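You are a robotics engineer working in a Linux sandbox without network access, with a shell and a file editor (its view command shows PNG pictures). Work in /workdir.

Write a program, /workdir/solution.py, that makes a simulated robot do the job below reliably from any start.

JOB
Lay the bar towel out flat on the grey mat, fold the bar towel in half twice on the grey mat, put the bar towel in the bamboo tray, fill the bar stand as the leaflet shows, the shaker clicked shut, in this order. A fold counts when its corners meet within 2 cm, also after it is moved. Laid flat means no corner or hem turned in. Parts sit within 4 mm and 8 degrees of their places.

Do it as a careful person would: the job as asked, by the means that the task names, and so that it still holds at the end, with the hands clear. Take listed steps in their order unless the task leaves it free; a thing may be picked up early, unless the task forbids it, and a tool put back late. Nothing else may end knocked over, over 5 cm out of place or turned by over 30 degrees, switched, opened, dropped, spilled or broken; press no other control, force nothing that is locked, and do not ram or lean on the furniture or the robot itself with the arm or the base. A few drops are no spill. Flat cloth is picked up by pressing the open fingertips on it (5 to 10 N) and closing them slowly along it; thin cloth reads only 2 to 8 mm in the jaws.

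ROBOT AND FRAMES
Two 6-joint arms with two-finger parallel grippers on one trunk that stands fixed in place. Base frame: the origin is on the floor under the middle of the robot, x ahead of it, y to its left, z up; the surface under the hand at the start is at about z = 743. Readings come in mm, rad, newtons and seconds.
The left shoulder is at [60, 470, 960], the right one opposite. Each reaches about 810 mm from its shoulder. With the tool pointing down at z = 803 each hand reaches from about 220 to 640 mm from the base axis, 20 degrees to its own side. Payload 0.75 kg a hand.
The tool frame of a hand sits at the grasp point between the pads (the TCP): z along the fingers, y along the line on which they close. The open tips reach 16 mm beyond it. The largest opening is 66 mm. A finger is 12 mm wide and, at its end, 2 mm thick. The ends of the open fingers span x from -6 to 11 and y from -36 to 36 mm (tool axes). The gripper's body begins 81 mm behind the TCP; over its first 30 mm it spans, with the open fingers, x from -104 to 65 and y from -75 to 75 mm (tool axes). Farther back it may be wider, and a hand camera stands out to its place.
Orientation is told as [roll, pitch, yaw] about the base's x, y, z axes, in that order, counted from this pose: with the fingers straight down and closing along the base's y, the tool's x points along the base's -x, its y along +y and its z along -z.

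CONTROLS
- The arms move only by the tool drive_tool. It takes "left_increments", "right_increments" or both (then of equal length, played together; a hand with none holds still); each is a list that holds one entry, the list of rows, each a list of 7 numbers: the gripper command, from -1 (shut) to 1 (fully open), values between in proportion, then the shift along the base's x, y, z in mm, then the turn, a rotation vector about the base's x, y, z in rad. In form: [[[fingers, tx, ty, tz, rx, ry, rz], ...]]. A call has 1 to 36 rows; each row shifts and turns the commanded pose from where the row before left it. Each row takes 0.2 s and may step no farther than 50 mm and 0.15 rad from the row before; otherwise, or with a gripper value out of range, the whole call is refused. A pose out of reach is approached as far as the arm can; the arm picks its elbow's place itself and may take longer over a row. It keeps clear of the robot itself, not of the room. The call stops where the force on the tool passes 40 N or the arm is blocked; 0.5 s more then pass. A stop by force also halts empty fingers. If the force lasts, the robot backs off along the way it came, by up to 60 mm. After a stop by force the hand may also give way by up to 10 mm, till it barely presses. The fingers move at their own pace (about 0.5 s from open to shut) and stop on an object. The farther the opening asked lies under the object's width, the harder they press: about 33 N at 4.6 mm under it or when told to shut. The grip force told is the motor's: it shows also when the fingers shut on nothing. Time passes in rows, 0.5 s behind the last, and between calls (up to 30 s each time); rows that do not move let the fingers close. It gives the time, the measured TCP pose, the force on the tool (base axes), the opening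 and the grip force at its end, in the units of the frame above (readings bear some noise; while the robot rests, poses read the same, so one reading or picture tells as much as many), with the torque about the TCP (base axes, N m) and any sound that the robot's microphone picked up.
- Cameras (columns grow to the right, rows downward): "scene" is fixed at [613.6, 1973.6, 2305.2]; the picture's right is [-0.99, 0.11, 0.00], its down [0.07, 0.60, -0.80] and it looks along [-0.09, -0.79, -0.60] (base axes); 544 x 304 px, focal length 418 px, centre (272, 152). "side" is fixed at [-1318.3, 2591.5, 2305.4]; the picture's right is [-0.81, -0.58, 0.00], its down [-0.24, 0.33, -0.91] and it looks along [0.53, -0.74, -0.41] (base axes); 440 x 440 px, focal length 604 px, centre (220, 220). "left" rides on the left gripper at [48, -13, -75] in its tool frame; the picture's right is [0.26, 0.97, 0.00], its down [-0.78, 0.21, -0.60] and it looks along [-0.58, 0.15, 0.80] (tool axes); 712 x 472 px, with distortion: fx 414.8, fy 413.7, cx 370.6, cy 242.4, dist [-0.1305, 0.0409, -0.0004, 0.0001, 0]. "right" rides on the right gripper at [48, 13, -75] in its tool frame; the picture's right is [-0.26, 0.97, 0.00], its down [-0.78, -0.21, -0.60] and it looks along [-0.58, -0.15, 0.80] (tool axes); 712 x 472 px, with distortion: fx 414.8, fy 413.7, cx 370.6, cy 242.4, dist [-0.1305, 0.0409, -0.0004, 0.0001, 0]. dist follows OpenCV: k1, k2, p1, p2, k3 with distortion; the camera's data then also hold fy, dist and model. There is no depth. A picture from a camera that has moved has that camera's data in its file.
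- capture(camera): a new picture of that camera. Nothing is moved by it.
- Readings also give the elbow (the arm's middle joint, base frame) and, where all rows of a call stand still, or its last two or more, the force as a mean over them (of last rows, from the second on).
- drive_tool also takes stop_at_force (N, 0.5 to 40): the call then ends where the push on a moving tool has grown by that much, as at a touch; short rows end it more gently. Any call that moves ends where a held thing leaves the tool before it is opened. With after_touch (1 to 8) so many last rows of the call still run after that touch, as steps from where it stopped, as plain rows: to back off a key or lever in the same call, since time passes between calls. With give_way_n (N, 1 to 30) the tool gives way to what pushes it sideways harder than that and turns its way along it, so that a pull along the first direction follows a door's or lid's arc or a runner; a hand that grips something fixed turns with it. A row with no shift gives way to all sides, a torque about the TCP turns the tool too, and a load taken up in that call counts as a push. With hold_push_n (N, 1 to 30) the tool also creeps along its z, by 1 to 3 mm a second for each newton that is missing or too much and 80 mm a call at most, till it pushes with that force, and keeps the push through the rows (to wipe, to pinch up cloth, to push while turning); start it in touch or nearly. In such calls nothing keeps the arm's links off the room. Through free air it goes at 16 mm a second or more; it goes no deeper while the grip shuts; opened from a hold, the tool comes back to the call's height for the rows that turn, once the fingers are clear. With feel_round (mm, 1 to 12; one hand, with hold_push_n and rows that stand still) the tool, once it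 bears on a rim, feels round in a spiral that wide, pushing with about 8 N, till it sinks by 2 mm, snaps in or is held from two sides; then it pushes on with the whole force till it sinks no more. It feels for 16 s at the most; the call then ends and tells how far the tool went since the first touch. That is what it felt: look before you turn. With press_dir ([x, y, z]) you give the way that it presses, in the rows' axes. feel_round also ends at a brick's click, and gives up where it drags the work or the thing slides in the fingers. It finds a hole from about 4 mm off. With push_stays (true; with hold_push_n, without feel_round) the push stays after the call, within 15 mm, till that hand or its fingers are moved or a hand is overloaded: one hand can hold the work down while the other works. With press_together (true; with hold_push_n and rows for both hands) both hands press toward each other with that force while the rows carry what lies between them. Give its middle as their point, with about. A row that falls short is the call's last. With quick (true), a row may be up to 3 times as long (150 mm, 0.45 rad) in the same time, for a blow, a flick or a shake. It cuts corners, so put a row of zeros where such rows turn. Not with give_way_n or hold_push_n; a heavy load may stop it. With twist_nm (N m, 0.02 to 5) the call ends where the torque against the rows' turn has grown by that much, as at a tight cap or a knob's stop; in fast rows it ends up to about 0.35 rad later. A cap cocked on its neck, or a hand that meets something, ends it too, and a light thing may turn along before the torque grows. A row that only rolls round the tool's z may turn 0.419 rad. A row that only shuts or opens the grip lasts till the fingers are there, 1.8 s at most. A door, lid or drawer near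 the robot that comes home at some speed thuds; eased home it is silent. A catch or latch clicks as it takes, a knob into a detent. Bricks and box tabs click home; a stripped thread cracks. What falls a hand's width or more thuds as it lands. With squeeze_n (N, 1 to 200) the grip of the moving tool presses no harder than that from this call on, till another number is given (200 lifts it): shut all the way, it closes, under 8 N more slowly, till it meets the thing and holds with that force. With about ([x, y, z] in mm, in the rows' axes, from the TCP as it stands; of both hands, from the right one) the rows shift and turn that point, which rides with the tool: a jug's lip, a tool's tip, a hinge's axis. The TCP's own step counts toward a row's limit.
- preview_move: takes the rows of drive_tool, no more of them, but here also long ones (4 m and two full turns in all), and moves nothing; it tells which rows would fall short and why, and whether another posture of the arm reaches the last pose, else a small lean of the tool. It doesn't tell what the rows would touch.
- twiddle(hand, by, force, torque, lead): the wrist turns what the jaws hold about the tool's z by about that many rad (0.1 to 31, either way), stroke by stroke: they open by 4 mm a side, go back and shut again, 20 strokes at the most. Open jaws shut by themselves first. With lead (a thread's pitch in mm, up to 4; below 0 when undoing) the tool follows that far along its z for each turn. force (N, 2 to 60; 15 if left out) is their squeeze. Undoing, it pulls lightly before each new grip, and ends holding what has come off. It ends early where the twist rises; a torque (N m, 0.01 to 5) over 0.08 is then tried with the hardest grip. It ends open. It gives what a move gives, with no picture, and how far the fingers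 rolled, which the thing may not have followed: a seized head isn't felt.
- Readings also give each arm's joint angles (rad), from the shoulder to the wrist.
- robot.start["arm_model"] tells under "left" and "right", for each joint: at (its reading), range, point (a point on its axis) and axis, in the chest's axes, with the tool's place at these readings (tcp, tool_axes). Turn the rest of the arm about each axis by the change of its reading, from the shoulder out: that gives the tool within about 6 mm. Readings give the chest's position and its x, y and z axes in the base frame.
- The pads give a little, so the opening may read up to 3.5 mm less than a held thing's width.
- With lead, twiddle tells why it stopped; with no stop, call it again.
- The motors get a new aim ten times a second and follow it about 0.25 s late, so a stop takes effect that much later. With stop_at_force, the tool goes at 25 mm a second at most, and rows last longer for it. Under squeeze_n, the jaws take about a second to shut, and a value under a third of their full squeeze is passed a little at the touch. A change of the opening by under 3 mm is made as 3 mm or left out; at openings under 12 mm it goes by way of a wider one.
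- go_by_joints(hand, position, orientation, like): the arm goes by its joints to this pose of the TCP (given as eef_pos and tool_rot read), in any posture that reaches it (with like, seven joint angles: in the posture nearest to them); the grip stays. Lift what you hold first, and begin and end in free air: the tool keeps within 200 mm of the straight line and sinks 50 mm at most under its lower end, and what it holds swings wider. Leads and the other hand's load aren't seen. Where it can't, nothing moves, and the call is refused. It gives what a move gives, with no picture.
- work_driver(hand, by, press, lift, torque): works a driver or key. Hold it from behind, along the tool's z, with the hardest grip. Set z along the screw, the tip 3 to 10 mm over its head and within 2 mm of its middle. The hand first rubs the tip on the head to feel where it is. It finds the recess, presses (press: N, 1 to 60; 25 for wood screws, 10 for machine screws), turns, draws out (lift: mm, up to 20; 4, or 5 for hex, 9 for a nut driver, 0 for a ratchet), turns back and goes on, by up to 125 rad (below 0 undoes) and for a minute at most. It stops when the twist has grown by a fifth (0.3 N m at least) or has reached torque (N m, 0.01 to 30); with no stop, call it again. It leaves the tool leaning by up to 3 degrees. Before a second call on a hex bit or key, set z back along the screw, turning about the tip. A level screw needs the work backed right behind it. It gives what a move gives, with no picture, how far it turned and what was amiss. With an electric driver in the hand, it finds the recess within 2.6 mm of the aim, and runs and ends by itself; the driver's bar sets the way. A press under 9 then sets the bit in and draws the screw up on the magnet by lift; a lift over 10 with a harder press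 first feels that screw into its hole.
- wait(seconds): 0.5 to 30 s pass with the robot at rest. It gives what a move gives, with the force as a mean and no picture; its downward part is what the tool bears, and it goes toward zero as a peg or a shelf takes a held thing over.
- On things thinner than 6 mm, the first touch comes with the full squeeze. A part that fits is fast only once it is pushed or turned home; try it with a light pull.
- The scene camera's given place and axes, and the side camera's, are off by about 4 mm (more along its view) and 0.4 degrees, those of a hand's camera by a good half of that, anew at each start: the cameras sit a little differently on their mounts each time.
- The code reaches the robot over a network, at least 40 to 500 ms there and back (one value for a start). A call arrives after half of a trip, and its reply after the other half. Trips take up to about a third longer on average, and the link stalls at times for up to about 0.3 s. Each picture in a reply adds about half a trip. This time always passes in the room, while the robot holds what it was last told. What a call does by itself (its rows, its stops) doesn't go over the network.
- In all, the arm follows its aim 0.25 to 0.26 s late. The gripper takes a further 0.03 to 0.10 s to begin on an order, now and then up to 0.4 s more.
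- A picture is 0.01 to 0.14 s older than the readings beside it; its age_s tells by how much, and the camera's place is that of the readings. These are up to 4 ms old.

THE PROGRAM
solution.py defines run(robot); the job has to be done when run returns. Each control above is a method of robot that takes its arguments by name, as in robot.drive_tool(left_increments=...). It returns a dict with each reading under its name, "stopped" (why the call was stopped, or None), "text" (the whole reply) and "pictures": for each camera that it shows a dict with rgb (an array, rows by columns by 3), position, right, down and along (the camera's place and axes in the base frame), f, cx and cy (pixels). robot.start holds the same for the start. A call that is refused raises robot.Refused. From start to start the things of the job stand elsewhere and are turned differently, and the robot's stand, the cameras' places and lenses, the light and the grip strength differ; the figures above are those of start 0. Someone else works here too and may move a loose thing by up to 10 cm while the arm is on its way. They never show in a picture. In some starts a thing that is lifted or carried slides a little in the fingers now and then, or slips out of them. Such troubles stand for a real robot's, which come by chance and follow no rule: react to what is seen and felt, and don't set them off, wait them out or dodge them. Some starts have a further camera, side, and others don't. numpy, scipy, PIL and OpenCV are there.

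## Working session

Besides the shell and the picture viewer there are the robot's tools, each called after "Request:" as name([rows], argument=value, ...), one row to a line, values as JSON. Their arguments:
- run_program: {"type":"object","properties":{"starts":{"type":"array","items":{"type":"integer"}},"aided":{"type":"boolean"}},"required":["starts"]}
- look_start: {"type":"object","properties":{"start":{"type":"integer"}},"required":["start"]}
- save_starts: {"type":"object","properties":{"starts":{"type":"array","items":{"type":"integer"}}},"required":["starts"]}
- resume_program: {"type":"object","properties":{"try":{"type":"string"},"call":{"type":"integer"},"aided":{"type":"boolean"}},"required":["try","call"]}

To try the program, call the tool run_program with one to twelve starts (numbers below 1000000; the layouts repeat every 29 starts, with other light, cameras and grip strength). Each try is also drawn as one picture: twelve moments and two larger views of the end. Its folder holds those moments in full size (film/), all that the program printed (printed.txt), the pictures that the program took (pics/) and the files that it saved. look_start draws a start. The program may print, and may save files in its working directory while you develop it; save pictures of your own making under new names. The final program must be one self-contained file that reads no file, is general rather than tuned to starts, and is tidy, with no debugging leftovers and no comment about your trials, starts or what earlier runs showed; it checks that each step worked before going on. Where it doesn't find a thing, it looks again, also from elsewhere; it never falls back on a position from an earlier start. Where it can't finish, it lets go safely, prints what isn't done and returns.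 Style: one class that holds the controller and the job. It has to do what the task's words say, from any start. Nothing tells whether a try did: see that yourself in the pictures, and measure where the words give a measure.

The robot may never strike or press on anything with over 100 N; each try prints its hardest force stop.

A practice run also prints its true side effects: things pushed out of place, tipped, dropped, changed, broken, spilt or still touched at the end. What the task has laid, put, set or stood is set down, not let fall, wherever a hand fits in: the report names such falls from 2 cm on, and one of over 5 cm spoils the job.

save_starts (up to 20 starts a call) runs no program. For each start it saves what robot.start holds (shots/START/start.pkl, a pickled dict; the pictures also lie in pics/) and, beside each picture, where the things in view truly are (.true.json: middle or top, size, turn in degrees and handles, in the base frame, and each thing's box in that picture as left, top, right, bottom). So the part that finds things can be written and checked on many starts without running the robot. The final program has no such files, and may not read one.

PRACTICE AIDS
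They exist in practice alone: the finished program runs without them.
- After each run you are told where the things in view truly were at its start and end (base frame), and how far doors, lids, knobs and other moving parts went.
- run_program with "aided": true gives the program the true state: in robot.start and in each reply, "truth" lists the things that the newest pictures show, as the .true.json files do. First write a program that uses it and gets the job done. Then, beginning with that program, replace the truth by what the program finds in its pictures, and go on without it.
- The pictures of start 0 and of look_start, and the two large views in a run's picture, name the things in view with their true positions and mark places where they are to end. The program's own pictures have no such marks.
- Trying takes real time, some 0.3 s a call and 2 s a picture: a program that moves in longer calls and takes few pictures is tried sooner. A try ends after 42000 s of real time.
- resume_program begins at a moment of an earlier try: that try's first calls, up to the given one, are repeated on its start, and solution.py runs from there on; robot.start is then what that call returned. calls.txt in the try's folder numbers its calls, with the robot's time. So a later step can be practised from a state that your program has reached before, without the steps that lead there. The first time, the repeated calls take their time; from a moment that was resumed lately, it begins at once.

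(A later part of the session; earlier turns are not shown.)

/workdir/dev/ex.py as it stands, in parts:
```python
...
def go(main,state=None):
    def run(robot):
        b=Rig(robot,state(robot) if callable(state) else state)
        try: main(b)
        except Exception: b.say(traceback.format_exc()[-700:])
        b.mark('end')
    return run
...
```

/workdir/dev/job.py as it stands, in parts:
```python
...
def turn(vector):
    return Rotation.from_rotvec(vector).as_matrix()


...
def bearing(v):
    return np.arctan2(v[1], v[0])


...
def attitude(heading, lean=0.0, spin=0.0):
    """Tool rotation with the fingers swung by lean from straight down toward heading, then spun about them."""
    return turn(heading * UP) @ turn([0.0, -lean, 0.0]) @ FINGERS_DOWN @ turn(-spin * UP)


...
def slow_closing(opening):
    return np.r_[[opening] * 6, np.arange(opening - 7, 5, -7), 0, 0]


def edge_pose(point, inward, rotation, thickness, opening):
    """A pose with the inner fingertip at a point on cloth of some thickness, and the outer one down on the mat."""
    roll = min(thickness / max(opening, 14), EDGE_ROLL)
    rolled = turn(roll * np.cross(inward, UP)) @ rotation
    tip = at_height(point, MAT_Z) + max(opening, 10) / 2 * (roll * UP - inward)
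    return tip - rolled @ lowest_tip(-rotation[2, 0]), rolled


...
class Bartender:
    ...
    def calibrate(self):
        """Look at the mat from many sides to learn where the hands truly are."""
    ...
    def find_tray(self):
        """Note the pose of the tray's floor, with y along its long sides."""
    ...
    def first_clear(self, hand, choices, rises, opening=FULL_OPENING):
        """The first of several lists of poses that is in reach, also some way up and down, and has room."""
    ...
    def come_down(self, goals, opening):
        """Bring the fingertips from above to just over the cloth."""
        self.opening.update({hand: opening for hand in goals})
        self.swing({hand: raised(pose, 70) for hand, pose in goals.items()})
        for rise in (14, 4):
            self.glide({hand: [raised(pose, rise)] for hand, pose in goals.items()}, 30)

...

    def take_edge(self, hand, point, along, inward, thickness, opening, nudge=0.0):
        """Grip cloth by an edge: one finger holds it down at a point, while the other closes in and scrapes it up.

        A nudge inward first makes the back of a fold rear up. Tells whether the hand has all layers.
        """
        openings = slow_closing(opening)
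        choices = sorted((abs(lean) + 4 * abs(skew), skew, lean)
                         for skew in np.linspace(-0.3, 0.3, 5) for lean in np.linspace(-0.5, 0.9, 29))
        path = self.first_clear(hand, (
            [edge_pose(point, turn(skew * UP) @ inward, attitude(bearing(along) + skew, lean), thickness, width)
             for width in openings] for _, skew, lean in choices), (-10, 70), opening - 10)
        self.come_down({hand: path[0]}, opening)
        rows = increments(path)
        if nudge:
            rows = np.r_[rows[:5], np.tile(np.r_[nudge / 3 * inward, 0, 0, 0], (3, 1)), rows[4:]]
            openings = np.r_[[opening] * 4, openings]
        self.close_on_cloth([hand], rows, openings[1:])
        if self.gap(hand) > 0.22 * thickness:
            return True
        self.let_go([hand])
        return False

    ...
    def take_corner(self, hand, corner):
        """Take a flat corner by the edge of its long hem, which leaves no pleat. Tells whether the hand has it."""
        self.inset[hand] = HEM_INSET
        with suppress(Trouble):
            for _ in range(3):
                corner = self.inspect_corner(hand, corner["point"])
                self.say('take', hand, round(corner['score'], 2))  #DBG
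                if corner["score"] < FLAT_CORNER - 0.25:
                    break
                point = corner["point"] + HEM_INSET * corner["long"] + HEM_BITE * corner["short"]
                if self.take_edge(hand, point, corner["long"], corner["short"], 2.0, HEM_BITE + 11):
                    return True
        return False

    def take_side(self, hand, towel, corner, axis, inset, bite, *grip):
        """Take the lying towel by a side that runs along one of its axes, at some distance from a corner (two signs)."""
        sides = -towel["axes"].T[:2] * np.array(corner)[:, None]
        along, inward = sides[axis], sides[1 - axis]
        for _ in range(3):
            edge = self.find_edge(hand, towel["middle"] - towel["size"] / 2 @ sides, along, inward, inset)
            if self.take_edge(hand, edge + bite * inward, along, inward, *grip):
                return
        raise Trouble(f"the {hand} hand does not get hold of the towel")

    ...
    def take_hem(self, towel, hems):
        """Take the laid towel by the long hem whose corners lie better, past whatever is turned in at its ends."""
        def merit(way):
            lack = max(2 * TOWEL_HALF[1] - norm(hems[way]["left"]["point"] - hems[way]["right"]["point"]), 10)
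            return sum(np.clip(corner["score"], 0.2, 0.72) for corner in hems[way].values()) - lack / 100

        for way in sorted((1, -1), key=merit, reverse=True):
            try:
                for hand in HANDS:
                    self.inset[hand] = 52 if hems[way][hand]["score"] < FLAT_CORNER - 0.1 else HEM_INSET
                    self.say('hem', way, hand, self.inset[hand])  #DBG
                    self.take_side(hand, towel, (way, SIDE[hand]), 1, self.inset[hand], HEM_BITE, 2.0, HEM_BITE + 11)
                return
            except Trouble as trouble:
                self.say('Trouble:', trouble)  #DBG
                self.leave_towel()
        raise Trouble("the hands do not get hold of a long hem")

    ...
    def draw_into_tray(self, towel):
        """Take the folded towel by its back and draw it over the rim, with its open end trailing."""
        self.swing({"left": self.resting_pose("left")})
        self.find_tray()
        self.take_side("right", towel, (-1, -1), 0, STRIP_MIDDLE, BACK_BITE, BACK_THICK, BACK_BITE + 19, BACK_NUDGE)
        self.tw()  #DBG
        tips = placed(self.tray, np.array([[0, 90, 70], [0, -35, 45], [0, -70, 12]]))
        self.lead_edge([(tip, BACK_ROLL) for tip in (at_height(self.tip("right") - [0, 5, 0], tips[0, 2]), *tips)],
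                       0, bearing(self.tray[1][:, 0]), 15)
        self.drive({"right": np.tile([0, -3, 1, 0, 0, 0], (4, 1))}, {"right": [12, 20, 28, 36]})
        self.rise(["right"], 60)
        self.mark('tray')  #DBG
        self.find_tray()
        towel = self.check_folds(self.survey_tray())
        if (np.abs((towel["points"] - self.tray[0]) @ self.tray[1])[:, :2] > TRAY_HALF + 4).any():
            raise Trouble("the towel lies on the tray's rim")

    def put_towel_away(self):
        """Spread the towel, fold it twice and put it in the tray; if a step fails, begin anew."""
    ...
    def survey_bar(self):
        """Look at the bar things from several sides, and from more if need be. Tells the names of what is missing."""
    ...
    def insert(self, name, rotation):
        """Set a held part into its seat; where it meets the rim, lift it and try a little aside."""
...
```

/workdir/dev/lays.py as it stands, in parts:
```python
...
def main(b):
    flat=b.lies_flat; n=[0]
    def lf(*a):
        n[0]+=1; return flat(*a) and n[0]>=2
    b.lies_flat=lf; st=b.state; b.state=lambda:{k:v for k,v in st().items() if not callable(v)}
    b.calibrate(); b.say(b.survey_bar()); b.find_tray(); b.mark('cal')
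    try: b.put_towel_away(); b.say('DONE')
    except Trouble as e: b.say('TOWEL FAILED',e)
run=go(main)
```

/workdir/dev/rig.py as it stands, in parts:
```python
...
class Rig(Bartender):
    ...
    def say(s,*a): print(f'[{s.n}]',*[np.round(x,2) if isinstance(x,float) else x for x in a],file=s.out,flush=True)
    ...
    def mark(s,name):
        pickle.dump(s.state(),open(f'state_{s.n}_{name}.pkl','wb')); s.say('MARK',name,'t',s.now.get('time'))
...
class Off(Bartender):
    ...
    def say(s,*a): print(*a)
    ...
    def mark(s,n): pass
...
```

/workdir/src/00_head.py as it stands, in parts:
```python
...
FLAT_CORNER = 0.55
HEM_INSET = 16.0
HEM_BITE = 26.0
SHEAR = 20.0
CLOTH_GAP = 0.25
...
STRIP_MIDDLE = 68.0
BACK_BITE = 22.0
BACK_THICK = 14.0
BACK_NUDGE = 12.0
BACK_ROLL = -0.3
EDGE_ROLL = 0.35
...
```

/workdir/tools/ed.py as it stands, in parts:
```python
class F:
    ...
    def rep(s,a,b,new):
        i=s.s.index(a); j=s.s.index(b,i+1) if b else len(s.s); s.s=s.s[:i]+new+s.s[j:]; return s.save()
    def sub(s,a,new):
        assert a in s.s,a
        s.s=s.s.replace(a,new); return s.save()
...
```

Request:
resume_program(try="092_start106", call=83, aided=true)

```text
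start 106: the program ran to its end; ended at 160 s after 16 calls; force stops 0; side effects: bar towel is still touched; picture: runs/111_start106/film.png
truly, at the start (base frame, mm): bar towel middle [646.0, -349.0, 764.0], its own corners [[657.0, -407.0, 744.0], [748.0, -371.0, 746.0], [688.0, -294.0, 768.0], [567.0, -416.0, 741.0]], 17% lying open; grey mat top [456.0, -30.0, 743.0], turned -90.0 degrees; towel tray top [398.0, -415.0, 746.0], turned -88.0 degrees; bamboo bar stand middle [569.0, 314.0, 755.0], turned 117.0 degrees; gold shaker tin middle [406.0, 412.0, 790.0], turned 36.0 degrees; gold jigger middle [331.0, 254.0, 777.0], turned 169.0 degrees; small bitters bottle middle [531.0, 510.0, 785.0], turned -176.0 degrees; wooden muddler middle [314.0, 373.0, 802.0], turned -67.0 degrees; gold strainer dome middle [424.0, 258.0, 764.0], turned -106.0 degrees; gold shaker cap middle [333.0, 317.0, 751.0], turned -151.0 degrees; bamboo tray middle [398.0, -415.0, 751.0], turned -88.0 degrees
truly, at the end (base frame, mm): bar towel middle [397.0, -152.0, 765.0], its own corners [[374.0, -34.0, 747.0], [408.0, 58.0, 744.0], [378.0, -148.0, 744.0], [396.0, -366.0, 838.0]], 50% lying open; grey mat top [456.0, -30.0, 743.0], turned -90.0 degrees; towel tray top [398.0, -415.0, 746.0], turned -88.0 degrees; bamboo bar stand middle [569.0, 314.0, 755.0], turned 117.0 degrees; gold shaker tin middle [406.0, 412.0, 790.0], turned 36.0 degrees; gold jigger middle [331.0, 254.0, 777.0], turned 169.0 degrees; small bitters bottle middle [531.0, 510.0, 785.0], turned -176.0 degrees; wooden muddler middle [314.0, 373.0, 802.0], turned -67.0 degrees; gold strainer dome middle [424.0, 258.0, 764.0], turned -106.0 degrees; gold shaker cap middle [333.0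, 317.0, 751.0], turned -151.0 degrees; bamboo tray middle [398.0, -415.0, 751.0], turned -88.0 degrees; leaflet middle [775.0, 223.0, 873.0], turned -91.0 degrees
```

```bash
cd /workdir; for r in 107 108 109 110 111; do echo $r $(grep -v "pinch" runs/${r}_*/out.txt | tail -12 | sed 's/^\[[0-9]*\]//'); done
```

```text
107 before 0.88 1.0 {} TIP left c1 in 15.97 [17. 1. 15.] 1.8 lean -0.05 gap 1.8 AFTER 0.52 1.0 38.54
108 before 0.9 1.0 {'inset': 11} TIP left c1 in 10.22 [14. -0. 13.] 1.1 lean -0.05 gap 1.1 AFTER 0.9 2.0 31.57
109 before 0.9 1.0 {'skew0': 0.25} TIP left c1 in 19.58 [24. 2. 13.] 1.6 lean -0.08 gap 1.6 AFTER 0.84 2.0 28.46
110 before 0.9 1.0 {'skew0': -0.25} TIP left c1 in 13.13 [ 9. 1. 16.] 1.9 lean -0.01 gap 1.9 AFTER 0.71 1.0 41.33
111 before 0.9 1.0 {} TIP left c1 in 15.96 [15. 1. 16.] 1.8 lean -0.05 gap 1.8 AFTER 0.56 1.0 39.43
```

```bash
cd /workdir && cat > dev/variants.txt <<'EOF'
{112:dict(inset=12,skew0=.25),113:dict(inset=12,skew0=.45),114:dict(inset=12,skew0=.25,bite=30),115:{},116:dict(inset=11),117:dict(skew0=.25),118:dict(inset=12,skew0=.25)}
EOF
grep -n "end len\|take left" runs/097_start128/out.txt runs/092_start121/out.txt runs/089_start75/out.txt | cut -c1-80 | head -20
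```

```text
runs/097_start128/out.txt:9:[83] end len 285.24 score 0.86 95
runs/097_start128/out.txt:16:[108] end len 396.2 score 0.32 65
runs/097_start128/out.txt:18:[115] end len 399.79 score 0.67 95
runs/097_start128/out.txt:20:[117] take left 0.56
runs/097_start128/out.txt:21:[124] end len 377.9 score -0.47 40
runs/097_start128/out.txt:23:[131] end len 299.94 score 0.81 85
runs/097_start128/out.txt:30:[156] end len 402.49 score 0.78 95
runs/097_start128/out.txt:32:[158] take left 0.84
runs/092_start121/out.txt:9:[83] end len 240.28 score -0.29 40
runs/092_start121/out.txt:16:[107] end len 420.98 score 0.86 60
runs/092_start121/out.txt:18:[114] end len 409.73 score 0.81 95
runs/092_start121/out.txt:20:[116] take left 0.8
runs/089_start75/out.txt:9:[84] end len 409.01 score 0.81 60
runs/089_start75/out.txt:11:[91] end len 387.12 score 0.82 95
runs/089_start75/out.txt:13:[93] take left 0.8
runs/089_start75/out.txt:63:[206] end len 269.64 score 0.6 95
runs/089_start75/out.txt:70:[230] end len 286.53 score 0.06 50
runs/089_start75/out.txt:77:[254] end len 389.28 score -0.23 40
runs/089_start75/out.txt:79:[261] end len 401.43 score 0.69 95
runs/089_start75/out.txt:81:[263] take left 0.79
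```

Request:
resume_program(try="092_start106", call=83, aided=true)

```text
start 106: the program ran to its end; ended at 166 s after 16 calls; force stops 0; side effects: bar towel is still touched; picture: runs/112_start106/film.png
truly, at the start (base frame, mm): bar towel middle [646.0, -349.0, 764.0], its own corners [[657.0, -407.0, 744.0], [748.0, -371.0, 746.0], [688.0, -294.0, 768.0], [567.0, -416.0, 741.0]], 17% lying open; grey mat top [456.0, -30.0, 743.0], turned -90.0 degrees; towel tray top [398.0, -415.0, 746.0], turned -88.0 degrees; bamboo bar stand middle [569.0, 314.0, 755.0], turned 117.0 degrees; gold shaker tin middle [406.0, 412.0, 790.0], turned 36.0 degrees; gold jigger middle [331.0, 254.0, 777.0], turned 169.0 degrees; small bitters bottle middle [531.0, 510.0, 785.0], turned -176.0 degrees; wooden muddler middle [314.0, 373.0, 802.0], turned -67.0 degrees; gold strainer dome middle [424.0, 258.0, 764.0], turned -106.0 degrees; gold shaker cap middle [333.0, 317.0, 751.0], turned -151.0 degrees; bamboo tray middle [398.0, -415.0, 751.0], turned -88.0 degrees
truly, at the end (base frame, mm): bar towel middle [400.0, -151.0, 766.0], its own corners [[369.0, -34.0, 744.0], [412.0, 68.0, 747.0], [379.0, -147.0, 744.0], [396.0, -366.0, 838.0]], 50% lying open; grey mat top [456.0, -30.0, 743.0], turned -90.0 degrees; towel tray top [398.0, -415.0, 746.0], turned -88.0 degrees; bamboo bar stand middle [569.0, 314.0, 755.0], turned 117.0 degrees; gold shaker tin middle [406.0, 412.0, 790.0], turned 36.0 degrees; gold jigger middle [331.0, 254.0, 777.0], turned 169.0 degrees; small bitters bottle middle [531.0, 510.0, 785.0], turned -176.0 degrees; wooden muddler middle [314.0, 373.0, 802.0], turned -67.0 degrees; gold strainer dome middle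 [424.0, 258.0, 764.0], turned -106.0 degrees; gold shaker cap middle [333.0, 317.0, 751.0], turned -151.0 degrees; bamboo tray middle [398.0, -415.0, 751.0], turned -88.0 degrees; leaflet middle [775.0, 223.0, 873.0], turned -91.0 degrees
```

Request:
resume_program(try="092_start106", call=83, aided=true)

```text
start 106: the program ran to its end; ended at 161 s after 16 calls; force stops 0; side effects: bar towel is still touched; picture: runs/113_start106/film.png
truly, at the start (base frame, mm): bar towel middle [646.0, -349.0, 764.0], its own corners [[657.0, -407.0, 744.0], [748.0, -371.0, 746.0], [688.0, -294.0, 768.0], [567.0, -416.0, 741.0]], 17% lying open; grey mat top [456.0, -30.0, 743.0], turned -90.0 degrees; towel tray top [398.0, -415.0, 746.0], turned -88.0 degrees; bamboo bar stand middle [569.0, 314.0, 755.0], turned 117.0 degrees; gold shaker tin middle [406.0, 412.0, 790.0], turned 36.0 degrees; gold jigger middle [331.0, 254.0, 777.0], turned 169.0 degrees; small bitters bottle middle [531.0, 510.0, 785.0], turned -176.0 degrees; wooden muddler middle [314.0, 373.0, 802.0], turned -67.0 degrees; gold strainer dome middle [424.0, 258.0, 764.0], turned -106.0 degrees; gold shaker cap middle [333.0, 317.0, 751.0], turned -151.0 degrees; bamboo tray middle [398.0, -415.0, 751.0], turned -88.0 degrees
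truly, at the end (base frame, mm): bar towel middle [398.0, -151.0, 766.0], its own corners [[374.0, -35.0, 745.0], [410.0, 69.0, 744.0], [377.0, -149.0, 744.0], [396.0, -366.0, 838.0]], 50% lying open; grey mat top [456.0, -30.0, 743.0], turned -90.0 degrees; towel tray top [398.0, -415.0, 746.0], turned -88.0 degrees; bamboo bar stand middle [569.0, 314.0, 755.0], turned 117.0 degrees; gold shaker tin middle [406.0, 412.0, 790.0], turned 36.0 degrees; gold jigger middle [331.0, 254.0, 777.0], turned 169.0 degrees; small bitters bottle middle [531.0, 510.0, 785.0], turned -176.0 degrees; wooden muddler middle [314.0, 373.0, 802.0], turned -67.0 degrees; gold strainer dome middle [424.0, 258.0, 764.0], turned -106.0 degrees; gold shaker cap middle [333.0, 317.0, 751.0], turned -151.0 degrees; bamboo tray middle [398.0, -415.0, 751.0], turned -88.0 degrees; leaflet middle [775.0, 223.0, 873.0], turned -91.0 degrees
```

Request:
resume_program(try="092_start106", call=83, aided=true)

```text
start 106: the program ran to its end; ended at 161 s after 16 calls; force stops 0; side effects: bar towel is still touched; picture: runs/114_start106/film.png
truly, at the start (base frame, mm): bar towel middle [646.0, -349.0, 764.0], its own corners [[657.0, -407.0, 744.0], [748.0, -371.0, 746.0], [688.0, -294.0, 768.0], [567.0, -416.0, 741.0]], 17% lying open; grey mat top [456.0, -30.0, 743.0], turned -90.0 degrees; towel tray top [398.0, -415.0, 746.0], turned -88.0 degrees; bamboo bar stand middle [569.0, 314.0, 755.0], turned 117.0 degrees; gold shaker tin middle [406.0, 412.0, 790.0], turned 36.0 degrees; gold jigger middle [331.0, 254.0, 777.0], turned 169.0 degrees; small bitters bottle middle [531.0, 510.0, 785.0], turned -176.0 degrees; wooden muddler middle [314.0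, 373.0, 802.0], turned -67.0 degrees; gold strainer dome middle [424.0, 258.0, 764.0], turned -106.0 degrees; gold shaker cap middle [333.0, 317.0, 751.0], turned -151.0 degrees; bamboo tray middle [398.0, -415.0, 751.0], turned -88.0 degrees
truly, at the end (base frame, mm): bar towel middle [396.0, -151.0, 765.0], its own corners [[377.0, -35.0, 748.0], [404.0, 67.0, 745.0], [373.0, -154.0, 744.0], [396.0, -366.0, 838.0]], 51% lying open; grey mat top [456.0, -30.0, 743.0], turned -90.0 degrees; bamboo bar stand middle [569.0, 314.0, 755.0], turned 117.0 degrees; gold shaker tin middle [406.0, 412.0, 790.0], turned 36.0 degrees; gold jigger middle [331.0, 254.0, 777.0], turned 169.0 degrees; small bitters bottle middle [531.0, 510.0, 785.0], turned -176.0 degrees; wooden muddler middle [314.0, 373.0, 802.0], turned -67.0 degrees; gold strainer dome middle [424.0, 258.0, 764.0], turned -106.0 degrees; gold shaker cap middle [333.0, 317.0, 751.0], turned -151.0 degrees; bamboo tray middle [398.0, -415.0, 751.0], turned -88.0 degrees; leaflet middle [775.0, 223.0, 873.0], turned -91.0 degrees
```

Request:
resume_program(try="097_start134", call=84, aided=true)

```text
start 134: the program ran to its end; ended at 176 s after 15 calls; force stops 0; side effects: bar towel is still touched; picture: runs/115_start134/film.png
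truly, at the start (base frame, mm): bar towel middle [682.0, -431.0, 765.0], its own corners [[706.0, -460.0, 741.0], [779.0, -420.0, 741.0], [739.0, -387.0, 744.0], [640.0, -530.0, 741.0]], 19% lying open; grey mat top [456.0, -30.0, 743.0], turned -90.0 degrees; towel tray top [381.0, -436.0, 746.0], turned -94.0 degrees; bamboo bar stand middle [605.0, 379.0, 755.0], turned -107.0 degrees; gold shaker tin middle [408.0, 406.0, 790.0], turned 114.0 degrees; gold jigger middle [378.0, 308.0, 777.0], turned -118.0 degrees; small bitters bottle middle [387.0, 232.0, 785.0], turned 80.0 degrees; wooden muddler middle [298.0, 314.0, 802.0], turned -79.0 degrees; gold strainer dome middle [477.0, 312.0, 764.0], turned 25.0 degrees; gold shaker cap middle [290.0, 464.0, 751.0], turned 160.0 degrees; bamboo tray middle [381.0, -436.0, 751.0], turned -94.0 degrees
truly, at the end (base frame, mm): bar towel middle [395.0, -153.0, 766.0], its own corners [[368.0, -37.0, 744.0], [363.0, 53.0, 752.0], [407.0, -145.0, 744.0], [400.0, -348.0, 856.0]], 49% lying open; grey mat top [456.0, -30.0, 743.0], turned -90.0 degrees; towel tray top [381.0, -436.0, 746.0], turned -94.0 degrees; bamboo bar stand middle [605.0, 379.0, 755.0], turned -107.0 degrees; gold shaker tin middle [408.0, 406.0, 790.0], turned 114.0 degrees; gold jigger middle [378.0, 308.0, 777.0], turned -118.0 degrees; small bitters bottle middle [387.0, 232.0, 785.0], turned 80.0 degrees; wooden muddler middle [298.0, 314.0, 802.0], turned -79.0 degrees; gold strainer dome middle [477.0, 312.0, 764.0], turned 25.0 degrees; gold shaker cap middle [290.0, 464.0, 751.0], turned 160.0 degrees; bamboo tray middle [381.0, -436.0, 751.0], turned -94.0 degrees
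```

Request:
resume_program(try="097_start134", call=84, aided=true)

```text
start 134: the program ran to its end; ended at 172 s after 15 calls; force stops 0; side effects: bar towel is still touched; picture: runs/116_start134/film.png
truly, at the start (base frame, mm): bar towel middle [682.0, -431.0, 765.0], its own corners [[706.0, -460.0, 741.0], [779.0, -420.0, 741.0], [739.0, -387.0, 744.0], [640.0, -530.0, 741.0]], 19% lying open; grey mat top [456.0, -30.0, 743.0], turned -90.0 degrees; towel tray top [381.0, -436.0, 746.0], turned -94.0 degrees; bamboo bar stand middle [605.0, 379.0, 755.0], turned -107.0 degrees; gold shaker tin middle [408.0, 406.0, 790.0], turned 114.0 degrees; gold jigger middle [378.0, 308.0, 777.0], turned -118.0 degrees; small bitters bottle middle [387.0, 232.0, 785.0], turned 80.0 degrees; wooden muddler middle [298.0, 314.0, 802.0], turned -79.0 degrees; gold strainer dome middle [477.0, 312.0, 764.0], turned 25.0 degrees; gold shaker cap middle [290.0, 464.0, 751.0], turned 160.0 degrees; bamboo tray middle [381.0, -436.0, 751.0], turned -94.0 degrees
truly, at the end (base frame, mm): bar towel middle [397.0, -152.0, 766.0], its own corners [[370.0, -36.0, 744.0], [372.0, 61.0, 752.0], [407.0, -145.0, 744.0], [400.0, -348.0, 856.0]], 50% lying open; grey mat top [456.0, -30.0, 743.0], turned -90.0 degrees; towel tray top [381.0, -436.0, 746.0], turned -94.0 degrees; bamboo bar stand middle [605.0, 379.0, 755.0], turned -107.0 degrees; gold shaker tin middle [408.0, 406.0, 790.0], turned 114.0 degrees; gold jigger middle [378.0, 308.0, 777.0], turned -118.0 degrees; small bitters bottle middle [387.0, 232.0, 785.0], turned 80.0 degrees; wooden muddler middle [298.0, 314.0, 802.0], turned -79.0 degrees; gold strainer dome middle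 [477.0, 312.0, 764.0], turned 25.0 degrees; gold shaker cap middle [290.0, 464.0, 751.0], turned 160.0 degrees; bamboo tray middle [381.0, -436.0, 751.0], turned -94.0 degrees
```

Request:
resume_program(try="097_start134", call=84, aided=true)

```text
start 134: the program ran to its end; ended at 172 s after 15 calls; force stops 0; side effects: bar towel is still touched; picture: runs/117_start134/film.png
truly, at the start (base frame, mm): bar towel middle [682.0, -431.0, 765.0], its own corners [[706.0, -460.0, 741.0], [779.0, -420.0, 741.0], [739.0, -387.0, 744.0], [640.0, -530.0, 741.0]], 19% lying open; grey mat top [456.0, -30.0, 743.0], turned -90.0 degrees; towel tray top [381.0, -436.0, 746.0], turned -94.0 degrees; bamboo bar stand middle [605.0, 379.0, 755.0], turned -107.0 degrees; gold shaker tin middle [408.0, 406.0, 790.0], turned 114.0 degrees; gold jigger middle [378.0, 308.0, 777.0], turned -118.0 degrees; small bitters bottle middle [387.0, 232.0, 785.0], turned 80.0 degrees; wooden muddler middle [298.0, 314.0, 802.0], turned -79.0 degrees; gold strainer dome middle [477.0, 312.0, 764.0], turned 25.0 degrees; gold shaker cap middle [290.0, 464.0, 751.0], turned 160.0 degrees; bamboo tray middle [381.0, -436.0, 751.0], turned -94.0 degrees
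truly, at the end (base frame, mm): bar towel middle [399.0, -152.0, 766.0], its own corners [[377.0, -33.0, 744.0], [369.0, 59.0, 745.0], [407.0, -146.0, 744.0], [400.0, -348.0, 856.0]], 50% lying open; grey mat top [456.0, -30.0, 743.0], turned -90.0 degrees; towel tray top [381.0, -436.0, 746.0], turned -94.0 degrees; bamboo bar stand middle [605.0, 379.0, 755.0], turned -107.0 degrees; gold shaker tin middle [408.0, 406.0, 790.0], turned 114.0 degrees; gold jigger middle [378.0, 308.0, 777.0], turned -118.0 degrees; small bitters bottle middle [387.0, 232.0, 785.0], turned 80.0 degrees; wooden muddler middle [298.0, 314.0, 802.0], turned -79.0 degrees; gold strainer dome middle [477.0, 312.0, 764.0], turned 25.0 degrees; gold shaker cap middle [290.0, 464.0, 751.0], turned 160.0 degrees; bamboo tray middle [381.0, -436.0, 751.0], turned -94.0 degrees
```

Request:
resume_program(try="097_start134", call=84, aided=true)

```text
start 134: the program ran to its end; ended at 171 s after 15 calls; force stops 0; side effects: bar towel is still touched; picture: runs/118_start134/film.png
truly, at the start (base frame, mm): bar towel middle [682.0, -431.0, 765.0], its own corners [[706.0, -460.0, 741.0], [779.0, -420.0, 741.0], [739.0, -387.0, 744.0], [640.0, -530.0, 741.0]], 19% lying open; grey mat top [456.0, -30.0, 743.0], turned -90.0 degrees; towel tray top [381.0, -436.0, 746.0], turned -94.0 degrees; bamboo bar stand middle [605.0, 379.0, 755.0], turned -107.0 degrees; gold shaker tin middle [408.0, 406.0, 790.0], turned 114.0 degrees; gold jigger middle [378.0, 308.0, 777.0], turned -118.0 degrees; small bitters bottle middle [387.0, 232.0, 785.0], turned 80.0 degrees; wooden muddler middle [298.0, 314.0, 802.0], turned -79.0 degrees; gold strainer dome middle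 [477.0, 312.0, 764.0], turned 25.0 degrees; gold shaker cap middle [290.0, 464.0, 751.0], turned 160.0 degrees; bamboo tray middle [381.0, -436.0, 751.0], turned -94.0 degrees
truly, at the end (base frame, mm): bar towel middle [397.0, -153.0, 765.0], its own corners [[368.0, -37.0, 744.0], [360.0, 55.0, 749.0], [407.0, -145.0, 744.0], [400.0, -348.0, 856.0]], 49% lying open; grey mat top [456.0, -30.0, 743.0], turned -90.0 degrees; towel tray top [381.0, -436.0, 746.0], turned -94.0 degrees; bamboo bar stand middle [605.0, 379.0, 755.0], turned -107.0 degrees; gold shaker tin middle [408.0, 406.0, 790.0], turned 114.0 degrees; gold jigger middle [378.0, 308.0, 777.0], turned -118.0 degrees; small bitters bottle middle [387.0, 232.0, 785.0], turned 80.0 degrees; wooden muddler middle [298.0, 314.0, 802.0], turned -79.0 degrees; gold strainer dome middle [477.0, 312.0, 764.0], turned 25.0 degrees; gold shaker cap middle [290.0, 464.0, 751.0], turned 160.0 degrees; bamboo tray middle [381.0, -436.0, 751.0], turned -94.0 degrees
```

```bash
cd /workdir; for r in $(seq 112 118); do echo $r $(grep -v "pinch" runs/${r}_*/out.txt | tail -12 | sed 's/^\[[0-9]*\]//'); done
```

```text
112 before 0.9 1.0 {'inset': 12, 'skew0': 0.25} TIP left c1 in 15.56 [22. 0. 10.] 1.8 lean -0.07 gap 1.8 AFTER 0.86 4.0 29.31
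113 before 0.87 1.0 {'inset': 12, 'skew0': 0.45} TIP left c1 in 19.3 [25. 5. 2.] 1.6 lean -0.12 gap 1.6 AFTER 0.81 1.0 28.37
114 before 0.9 1.0 {'inset': 12, 'skew0': 0.25, 'bite': 30} TIP left c1 in 16.58 [19. 0. 21.] 2.1 lean -0.07 gap 2.1 AFTER 0.71 2.0 31.53
115 before 0.86 2.0 {} TIP left c1 in 14.91 [10. 0. 7.] 2.0 lean -0.04 gap 2.2 AFTER 0.6 9.0 60.9
116 before 0.87 2.0 {'inset': 11} TIP left c1 in 10.53 [13. -1. -4.] 1.7 lean -0.04 gap 1.9 AFTER 0.79 9.0 53.64
117 before 0.85 2.0 {'skew0': 0.25} TIP left c1 in 20.38 [25. 2. 17.] 1.7 lean -0.08 gap 1.9 AFTER 0.86 2.0 55.42
118 before 0.87 2.0 {'inset': 12, 'skew0': 0.25} TIP left c1 in 15.59 [19. 0. 9.] 1.9 lean -0.07 gap 0.5 AFTER 0.85 6.0 58.62
```

```bash
cd /workdir && python3 - <<'EOF'
import sys; sys.path.insert(0,'tools')
from ed import F
F('00_head.py').sub('''HEM_INSET = 16.0
HEM_BITE = 26.0
''','''HEM_INSET = 22.0
''').sub('''BACK_BITE = 22.0
BACK_THICK = 14.0
BACK_NUDGE = 12.0
''','''HEM_GRIP = {"bite": 27.0, "thickness": 2.0, "slant": 0.3}
BACK_GRIP = {"bite": 22.0, "thickness": 14.0, "nudge": 12.0}
''')
f=F('40_towel.py')
f.rep('    def take_edge(','        self.come_down({hand: path[0]}, opening)','''    def take_edge(self, hand, edge, along, inward, bite, thickness, slant=0.0, nudge=0.0):
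        """Grip cloth at a point of its edge: one finger holds it down, while the other closes in and scrapes it up.

        Closing at a slant toward a corner spares its tip; a nudge inward first makes the back of a fold rear up.
        Tells whether the hand has all layers.
        """
        opening = bite + 10 + 0.65 * thickness
        openings = slow_closing(opening)

        def poses(skew, lean):
            side, way = np.array([along, inward]) @ turn(skew * np.cross(along, inward)).T
            return [edge_pose(edge + bite * way, way, attitude(bearing(side), lean), thickness, width) for width in openings]

        choices = sorted((abs(lean) + 4 * abs(skew - slant), skew, lean)
                         for skew in np.arange(-0.3, 0.31 + slant / 2, 0.15) for lean in np.linspace(-0.5, 0.9, 29))
        path = self.first_clear(hand, (poses(*choice) for _, *choice in choices), (-10, 70), opening - 10)
''')
f.sub('''                point = corner["point"] + HEM_INSET * corner["long"] + HEM_BITE * corner["short"]
                if self.take_edge(hand, point, corner["long"], corner["short"], 2.0, HEM_BITE + 11):
''','''                edge = corner["point"] + HEM_INSET * corner["long"]
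                if self.take_edge(hand, edge, corner["long"], corner["short"], **HEM_GRIP):
''')
f.sub('axis, inset, bite, *grip):','axis, inset, grip):').sub('self.take_edge(hand, edge + bite * inward, along, inward, *grip)','self.take_edge(hand, edge, along, inward, **grip)')
f.sub('self.inset[hand], HEM_BITE, 2.0, HEM_BITE + 11)','self.inset[hand], HEM_GRIP)').sub('STRIP_MIDDLE, BACK_BITE, BACK_THICK, BACK_BITE + 19, BACK_NUDGE)','STRIP_MIDDLE, BACK_GRIP)')
EOF
python3 tools/build.py && grep -n "HEM_BITE\|BACK_BITE" dev/job.py; python3 -c "
import numpy as np
for o in (37,38.3,41,41.1): print(np.r_[[o] * 6, np.arange(o - 7, 5, -7), 0, 0])"; cat tools/dryall.py | head -30; grep -h "taut\|down" runs/097_*/out.txt | head -24 | cut -c1-150
```

```text
[37 37 37 37 37 37 30 23 16  9  0  0]
[38.3 38.3 38.3 38.3 38.3 38.3 31.3 24.3 17.3 10.3  0.   0. ]
[41 41 41 41 41 41 34 27 20 13  6  0  0]
[41.1 41.1 41.1 41.1 41.1 41.1 34.1 27.1 20.1 13.1  6.1  0.   0. ]
import sys; sys.path.insert(0,'/workdir/dev')
from dry import *
class D(Dry):
    def look(s,h): return {}
    def see_towel(s,v): return {'towel':np.zeros(CHART_SIZE)}
    def mark(s,n): pass
    def find_edge(s,hand,corner,along,inward,inset):
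        s.look_at(hand,corner+inset/2*along,-SIDE[hand]*1.25,280); return corner+inset*along
    def measure_towel(s,v): pass
    def survey_strip(s,begin,length):
        s.S=dict(middle=begin+[0,length/2,0],axes=np.eye(3),size=np.array([135,length])); r=super().survey_strip(begin,length); s.S={}; return r
    def check_fold(s,t,size,w=0): return {'points':s.tray[0][None]}|getattr(s,'S',{})
    def find_tray(s): pass
for m in MATS:
  for tr in ([-47,-380,0.1],[-82,-431,-0.1]):
    b=D(mat=m); b.tray=(at_height(b.mat[:2]+tr[:2],TRAY_Z),turn(tr[2]*UP)); P=b.towel_place()
    T=lambda mid,size: dict(middle=at_height(mid,CLOTH_Z),axes=np.eye(3),size=np.array(size,float))
    steps=[]
    for way in (1,-1):
      for ins in (16,52):
        def f(way=way,ins=ins):
            b.survey_mat()
            for h in HANDS: b.inset[h]=ins; b.take_side(h,T(P,[274,374]),(way,SIDE[h]),1,ins,26,2.,37)
            b.lay_out()
        steps.append(f)
    steps+=[b.survey_mat,lambda:b.fold_lengthwise(T(P,[274,374])),b.slide_to_middle,b.square_grip,b.fold_across,lambda:b.draw_into_tray(T([P[0]-55,b.mat[1]-110],[135,184]))]
    for tw in (0.1,1.3,0.7,2.0): steps.append(lambda tw=tw:b.trail('right',tw))
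    def W(way):
        place=np.array([400,min(b.mat[1]-40,-50),CLOTH_Z]); b.take_edge('left',np.array([400,50,744.]),compass(-1.57+way*.6),compass(-1.57-way*.97),2.,37); b.tauten(place+310*UP,186)
        b.carry([b.pair(place+[-way*x,0,z],186) for x,z in ((70, 240), (-50, 120), (-130, 110), (-140, 280), (-140, 230), (20, 70), (120, 32))]); b.let_go(['right'])
[93] taut 369.93 372 False [ 6.4 -7.   2.9] [4.7 4.1 1.8]
[117] taut 332.85 340.0 False [-6.   3.6 -4.3] [7.3 5.7 4.4]
[118] down 335.6 [-131.4  166.3    6.9] [-132.6 -169.3    8. ] [ 2.1 -5.8  3.1] [1.8 4.5 0.9]
[94] taut 371.19 372 False [ 6.1 -6.9  2.9] [6.  3.5 1.2]
[108] taut 338.01 340.0 False [-8.   4.7 -5.2] [7.8 6.1 2.8]
[109] down 339.13 [-132.7  166.9    7.1] [-132.  -172.2    7.4] [ 0.8 -2.4  1.7] [1.5 0.9 3.3]
[166] taut 373.51 372 False [ 2.3 -2.3 -0.4] [4.6 4.  1.9]
[180] taut 339.21 340.0 False [ 4.2 -3.   2. ] [8.2 6.1 4.5]
[181] down 345.2 [-129.6  172.9    4.5] [-129.7 -172.3    7.4] [ 1.3 -0.9  1.6] [2.1 2.5 4.2]
[93] taut 369.2 372 False [ 6.  -6.6  4. ] [5.2 3.9 2.4]
[156] taut 371.93 372 False [ 5.6 -5.5  1.8] [5.2 3.1 1.9]
[220] taut 370.99 372 False [ 6.2 -6.6  2.6] [5.4 3.7 1.7]
[234] taut 328.69 340.0 False [-6.8  0.5 -4. ] [6.6 7.5 2.4]
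[235] down 337.41 [-128.2  169.     9. ] [-129.  -168.4    7.1] [ 3.1 -5.2  3.4] [0. 5. 3.]
[266] taut 336.93 340.0 False [-3.8  2.3 -2.4] [-7.3 -4.4 -4.8]
[267] down 340.41 [-131.3  170.     5.1] [-132.4 -170.4    6.2] [ 0.2 -1.9  1.3] [0.8 1.7 1.7]
[297] taut 334.14 340.0 False [-8.4  2.8 -4.3] [8.2 6.3 3.8]
[298] down 342.53 [-127.1  171.4    9.2] [-129.2 -171.1    7.7] [ 3.1 -2.6  5.7] [1.5 3.7 2.8]
[148] taut 369.21 372 False [ 6.6 -6.7  2.1] [4.8 2.1 1.8]
[163] taut 338.93 340.0 False [ 1.4 -1.2  0.4] [7.6 4.8 3.6]
[270] taut 370.11 372 False [ 6.1 -6.8  2.6] [4.5 3.4 1.2]
[285] taut 337.63 340.0 False [-7.6  5.8 -5.8] [ 2.1  1.7 -0.9]
[286] down 341.16 [-129.4  170.1    9.4] [-131.2 -171.     9.1] [ 3.4 -1.3  5.8] [1.7 1.4 2.4]
[137] taut 306.46 340.0 False [-7.4 -3.6 -6.4] [ 5.6 14.2  2.5]
```

```bash
cd /workdir && cat > dev/towel.py <<'EOF'
import sys; sys.path.insert(0,'/workdir/dev')
from ex import *
import job
job.TOWEL_TRIES=1; job.SPREAD_TRIES=7
def main(b):
    b.calibrate(); b.say(b.survey_bar()); b.find_tray(); b.mark('cal')
    try: b.put_towel_away(); b.say('DONE')
    except Trouble as e: b.say('TOWEL FAILED',e)
run=go(main)
EOF
cp dev/towel.py solution.py
```

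```text
(no output)
```

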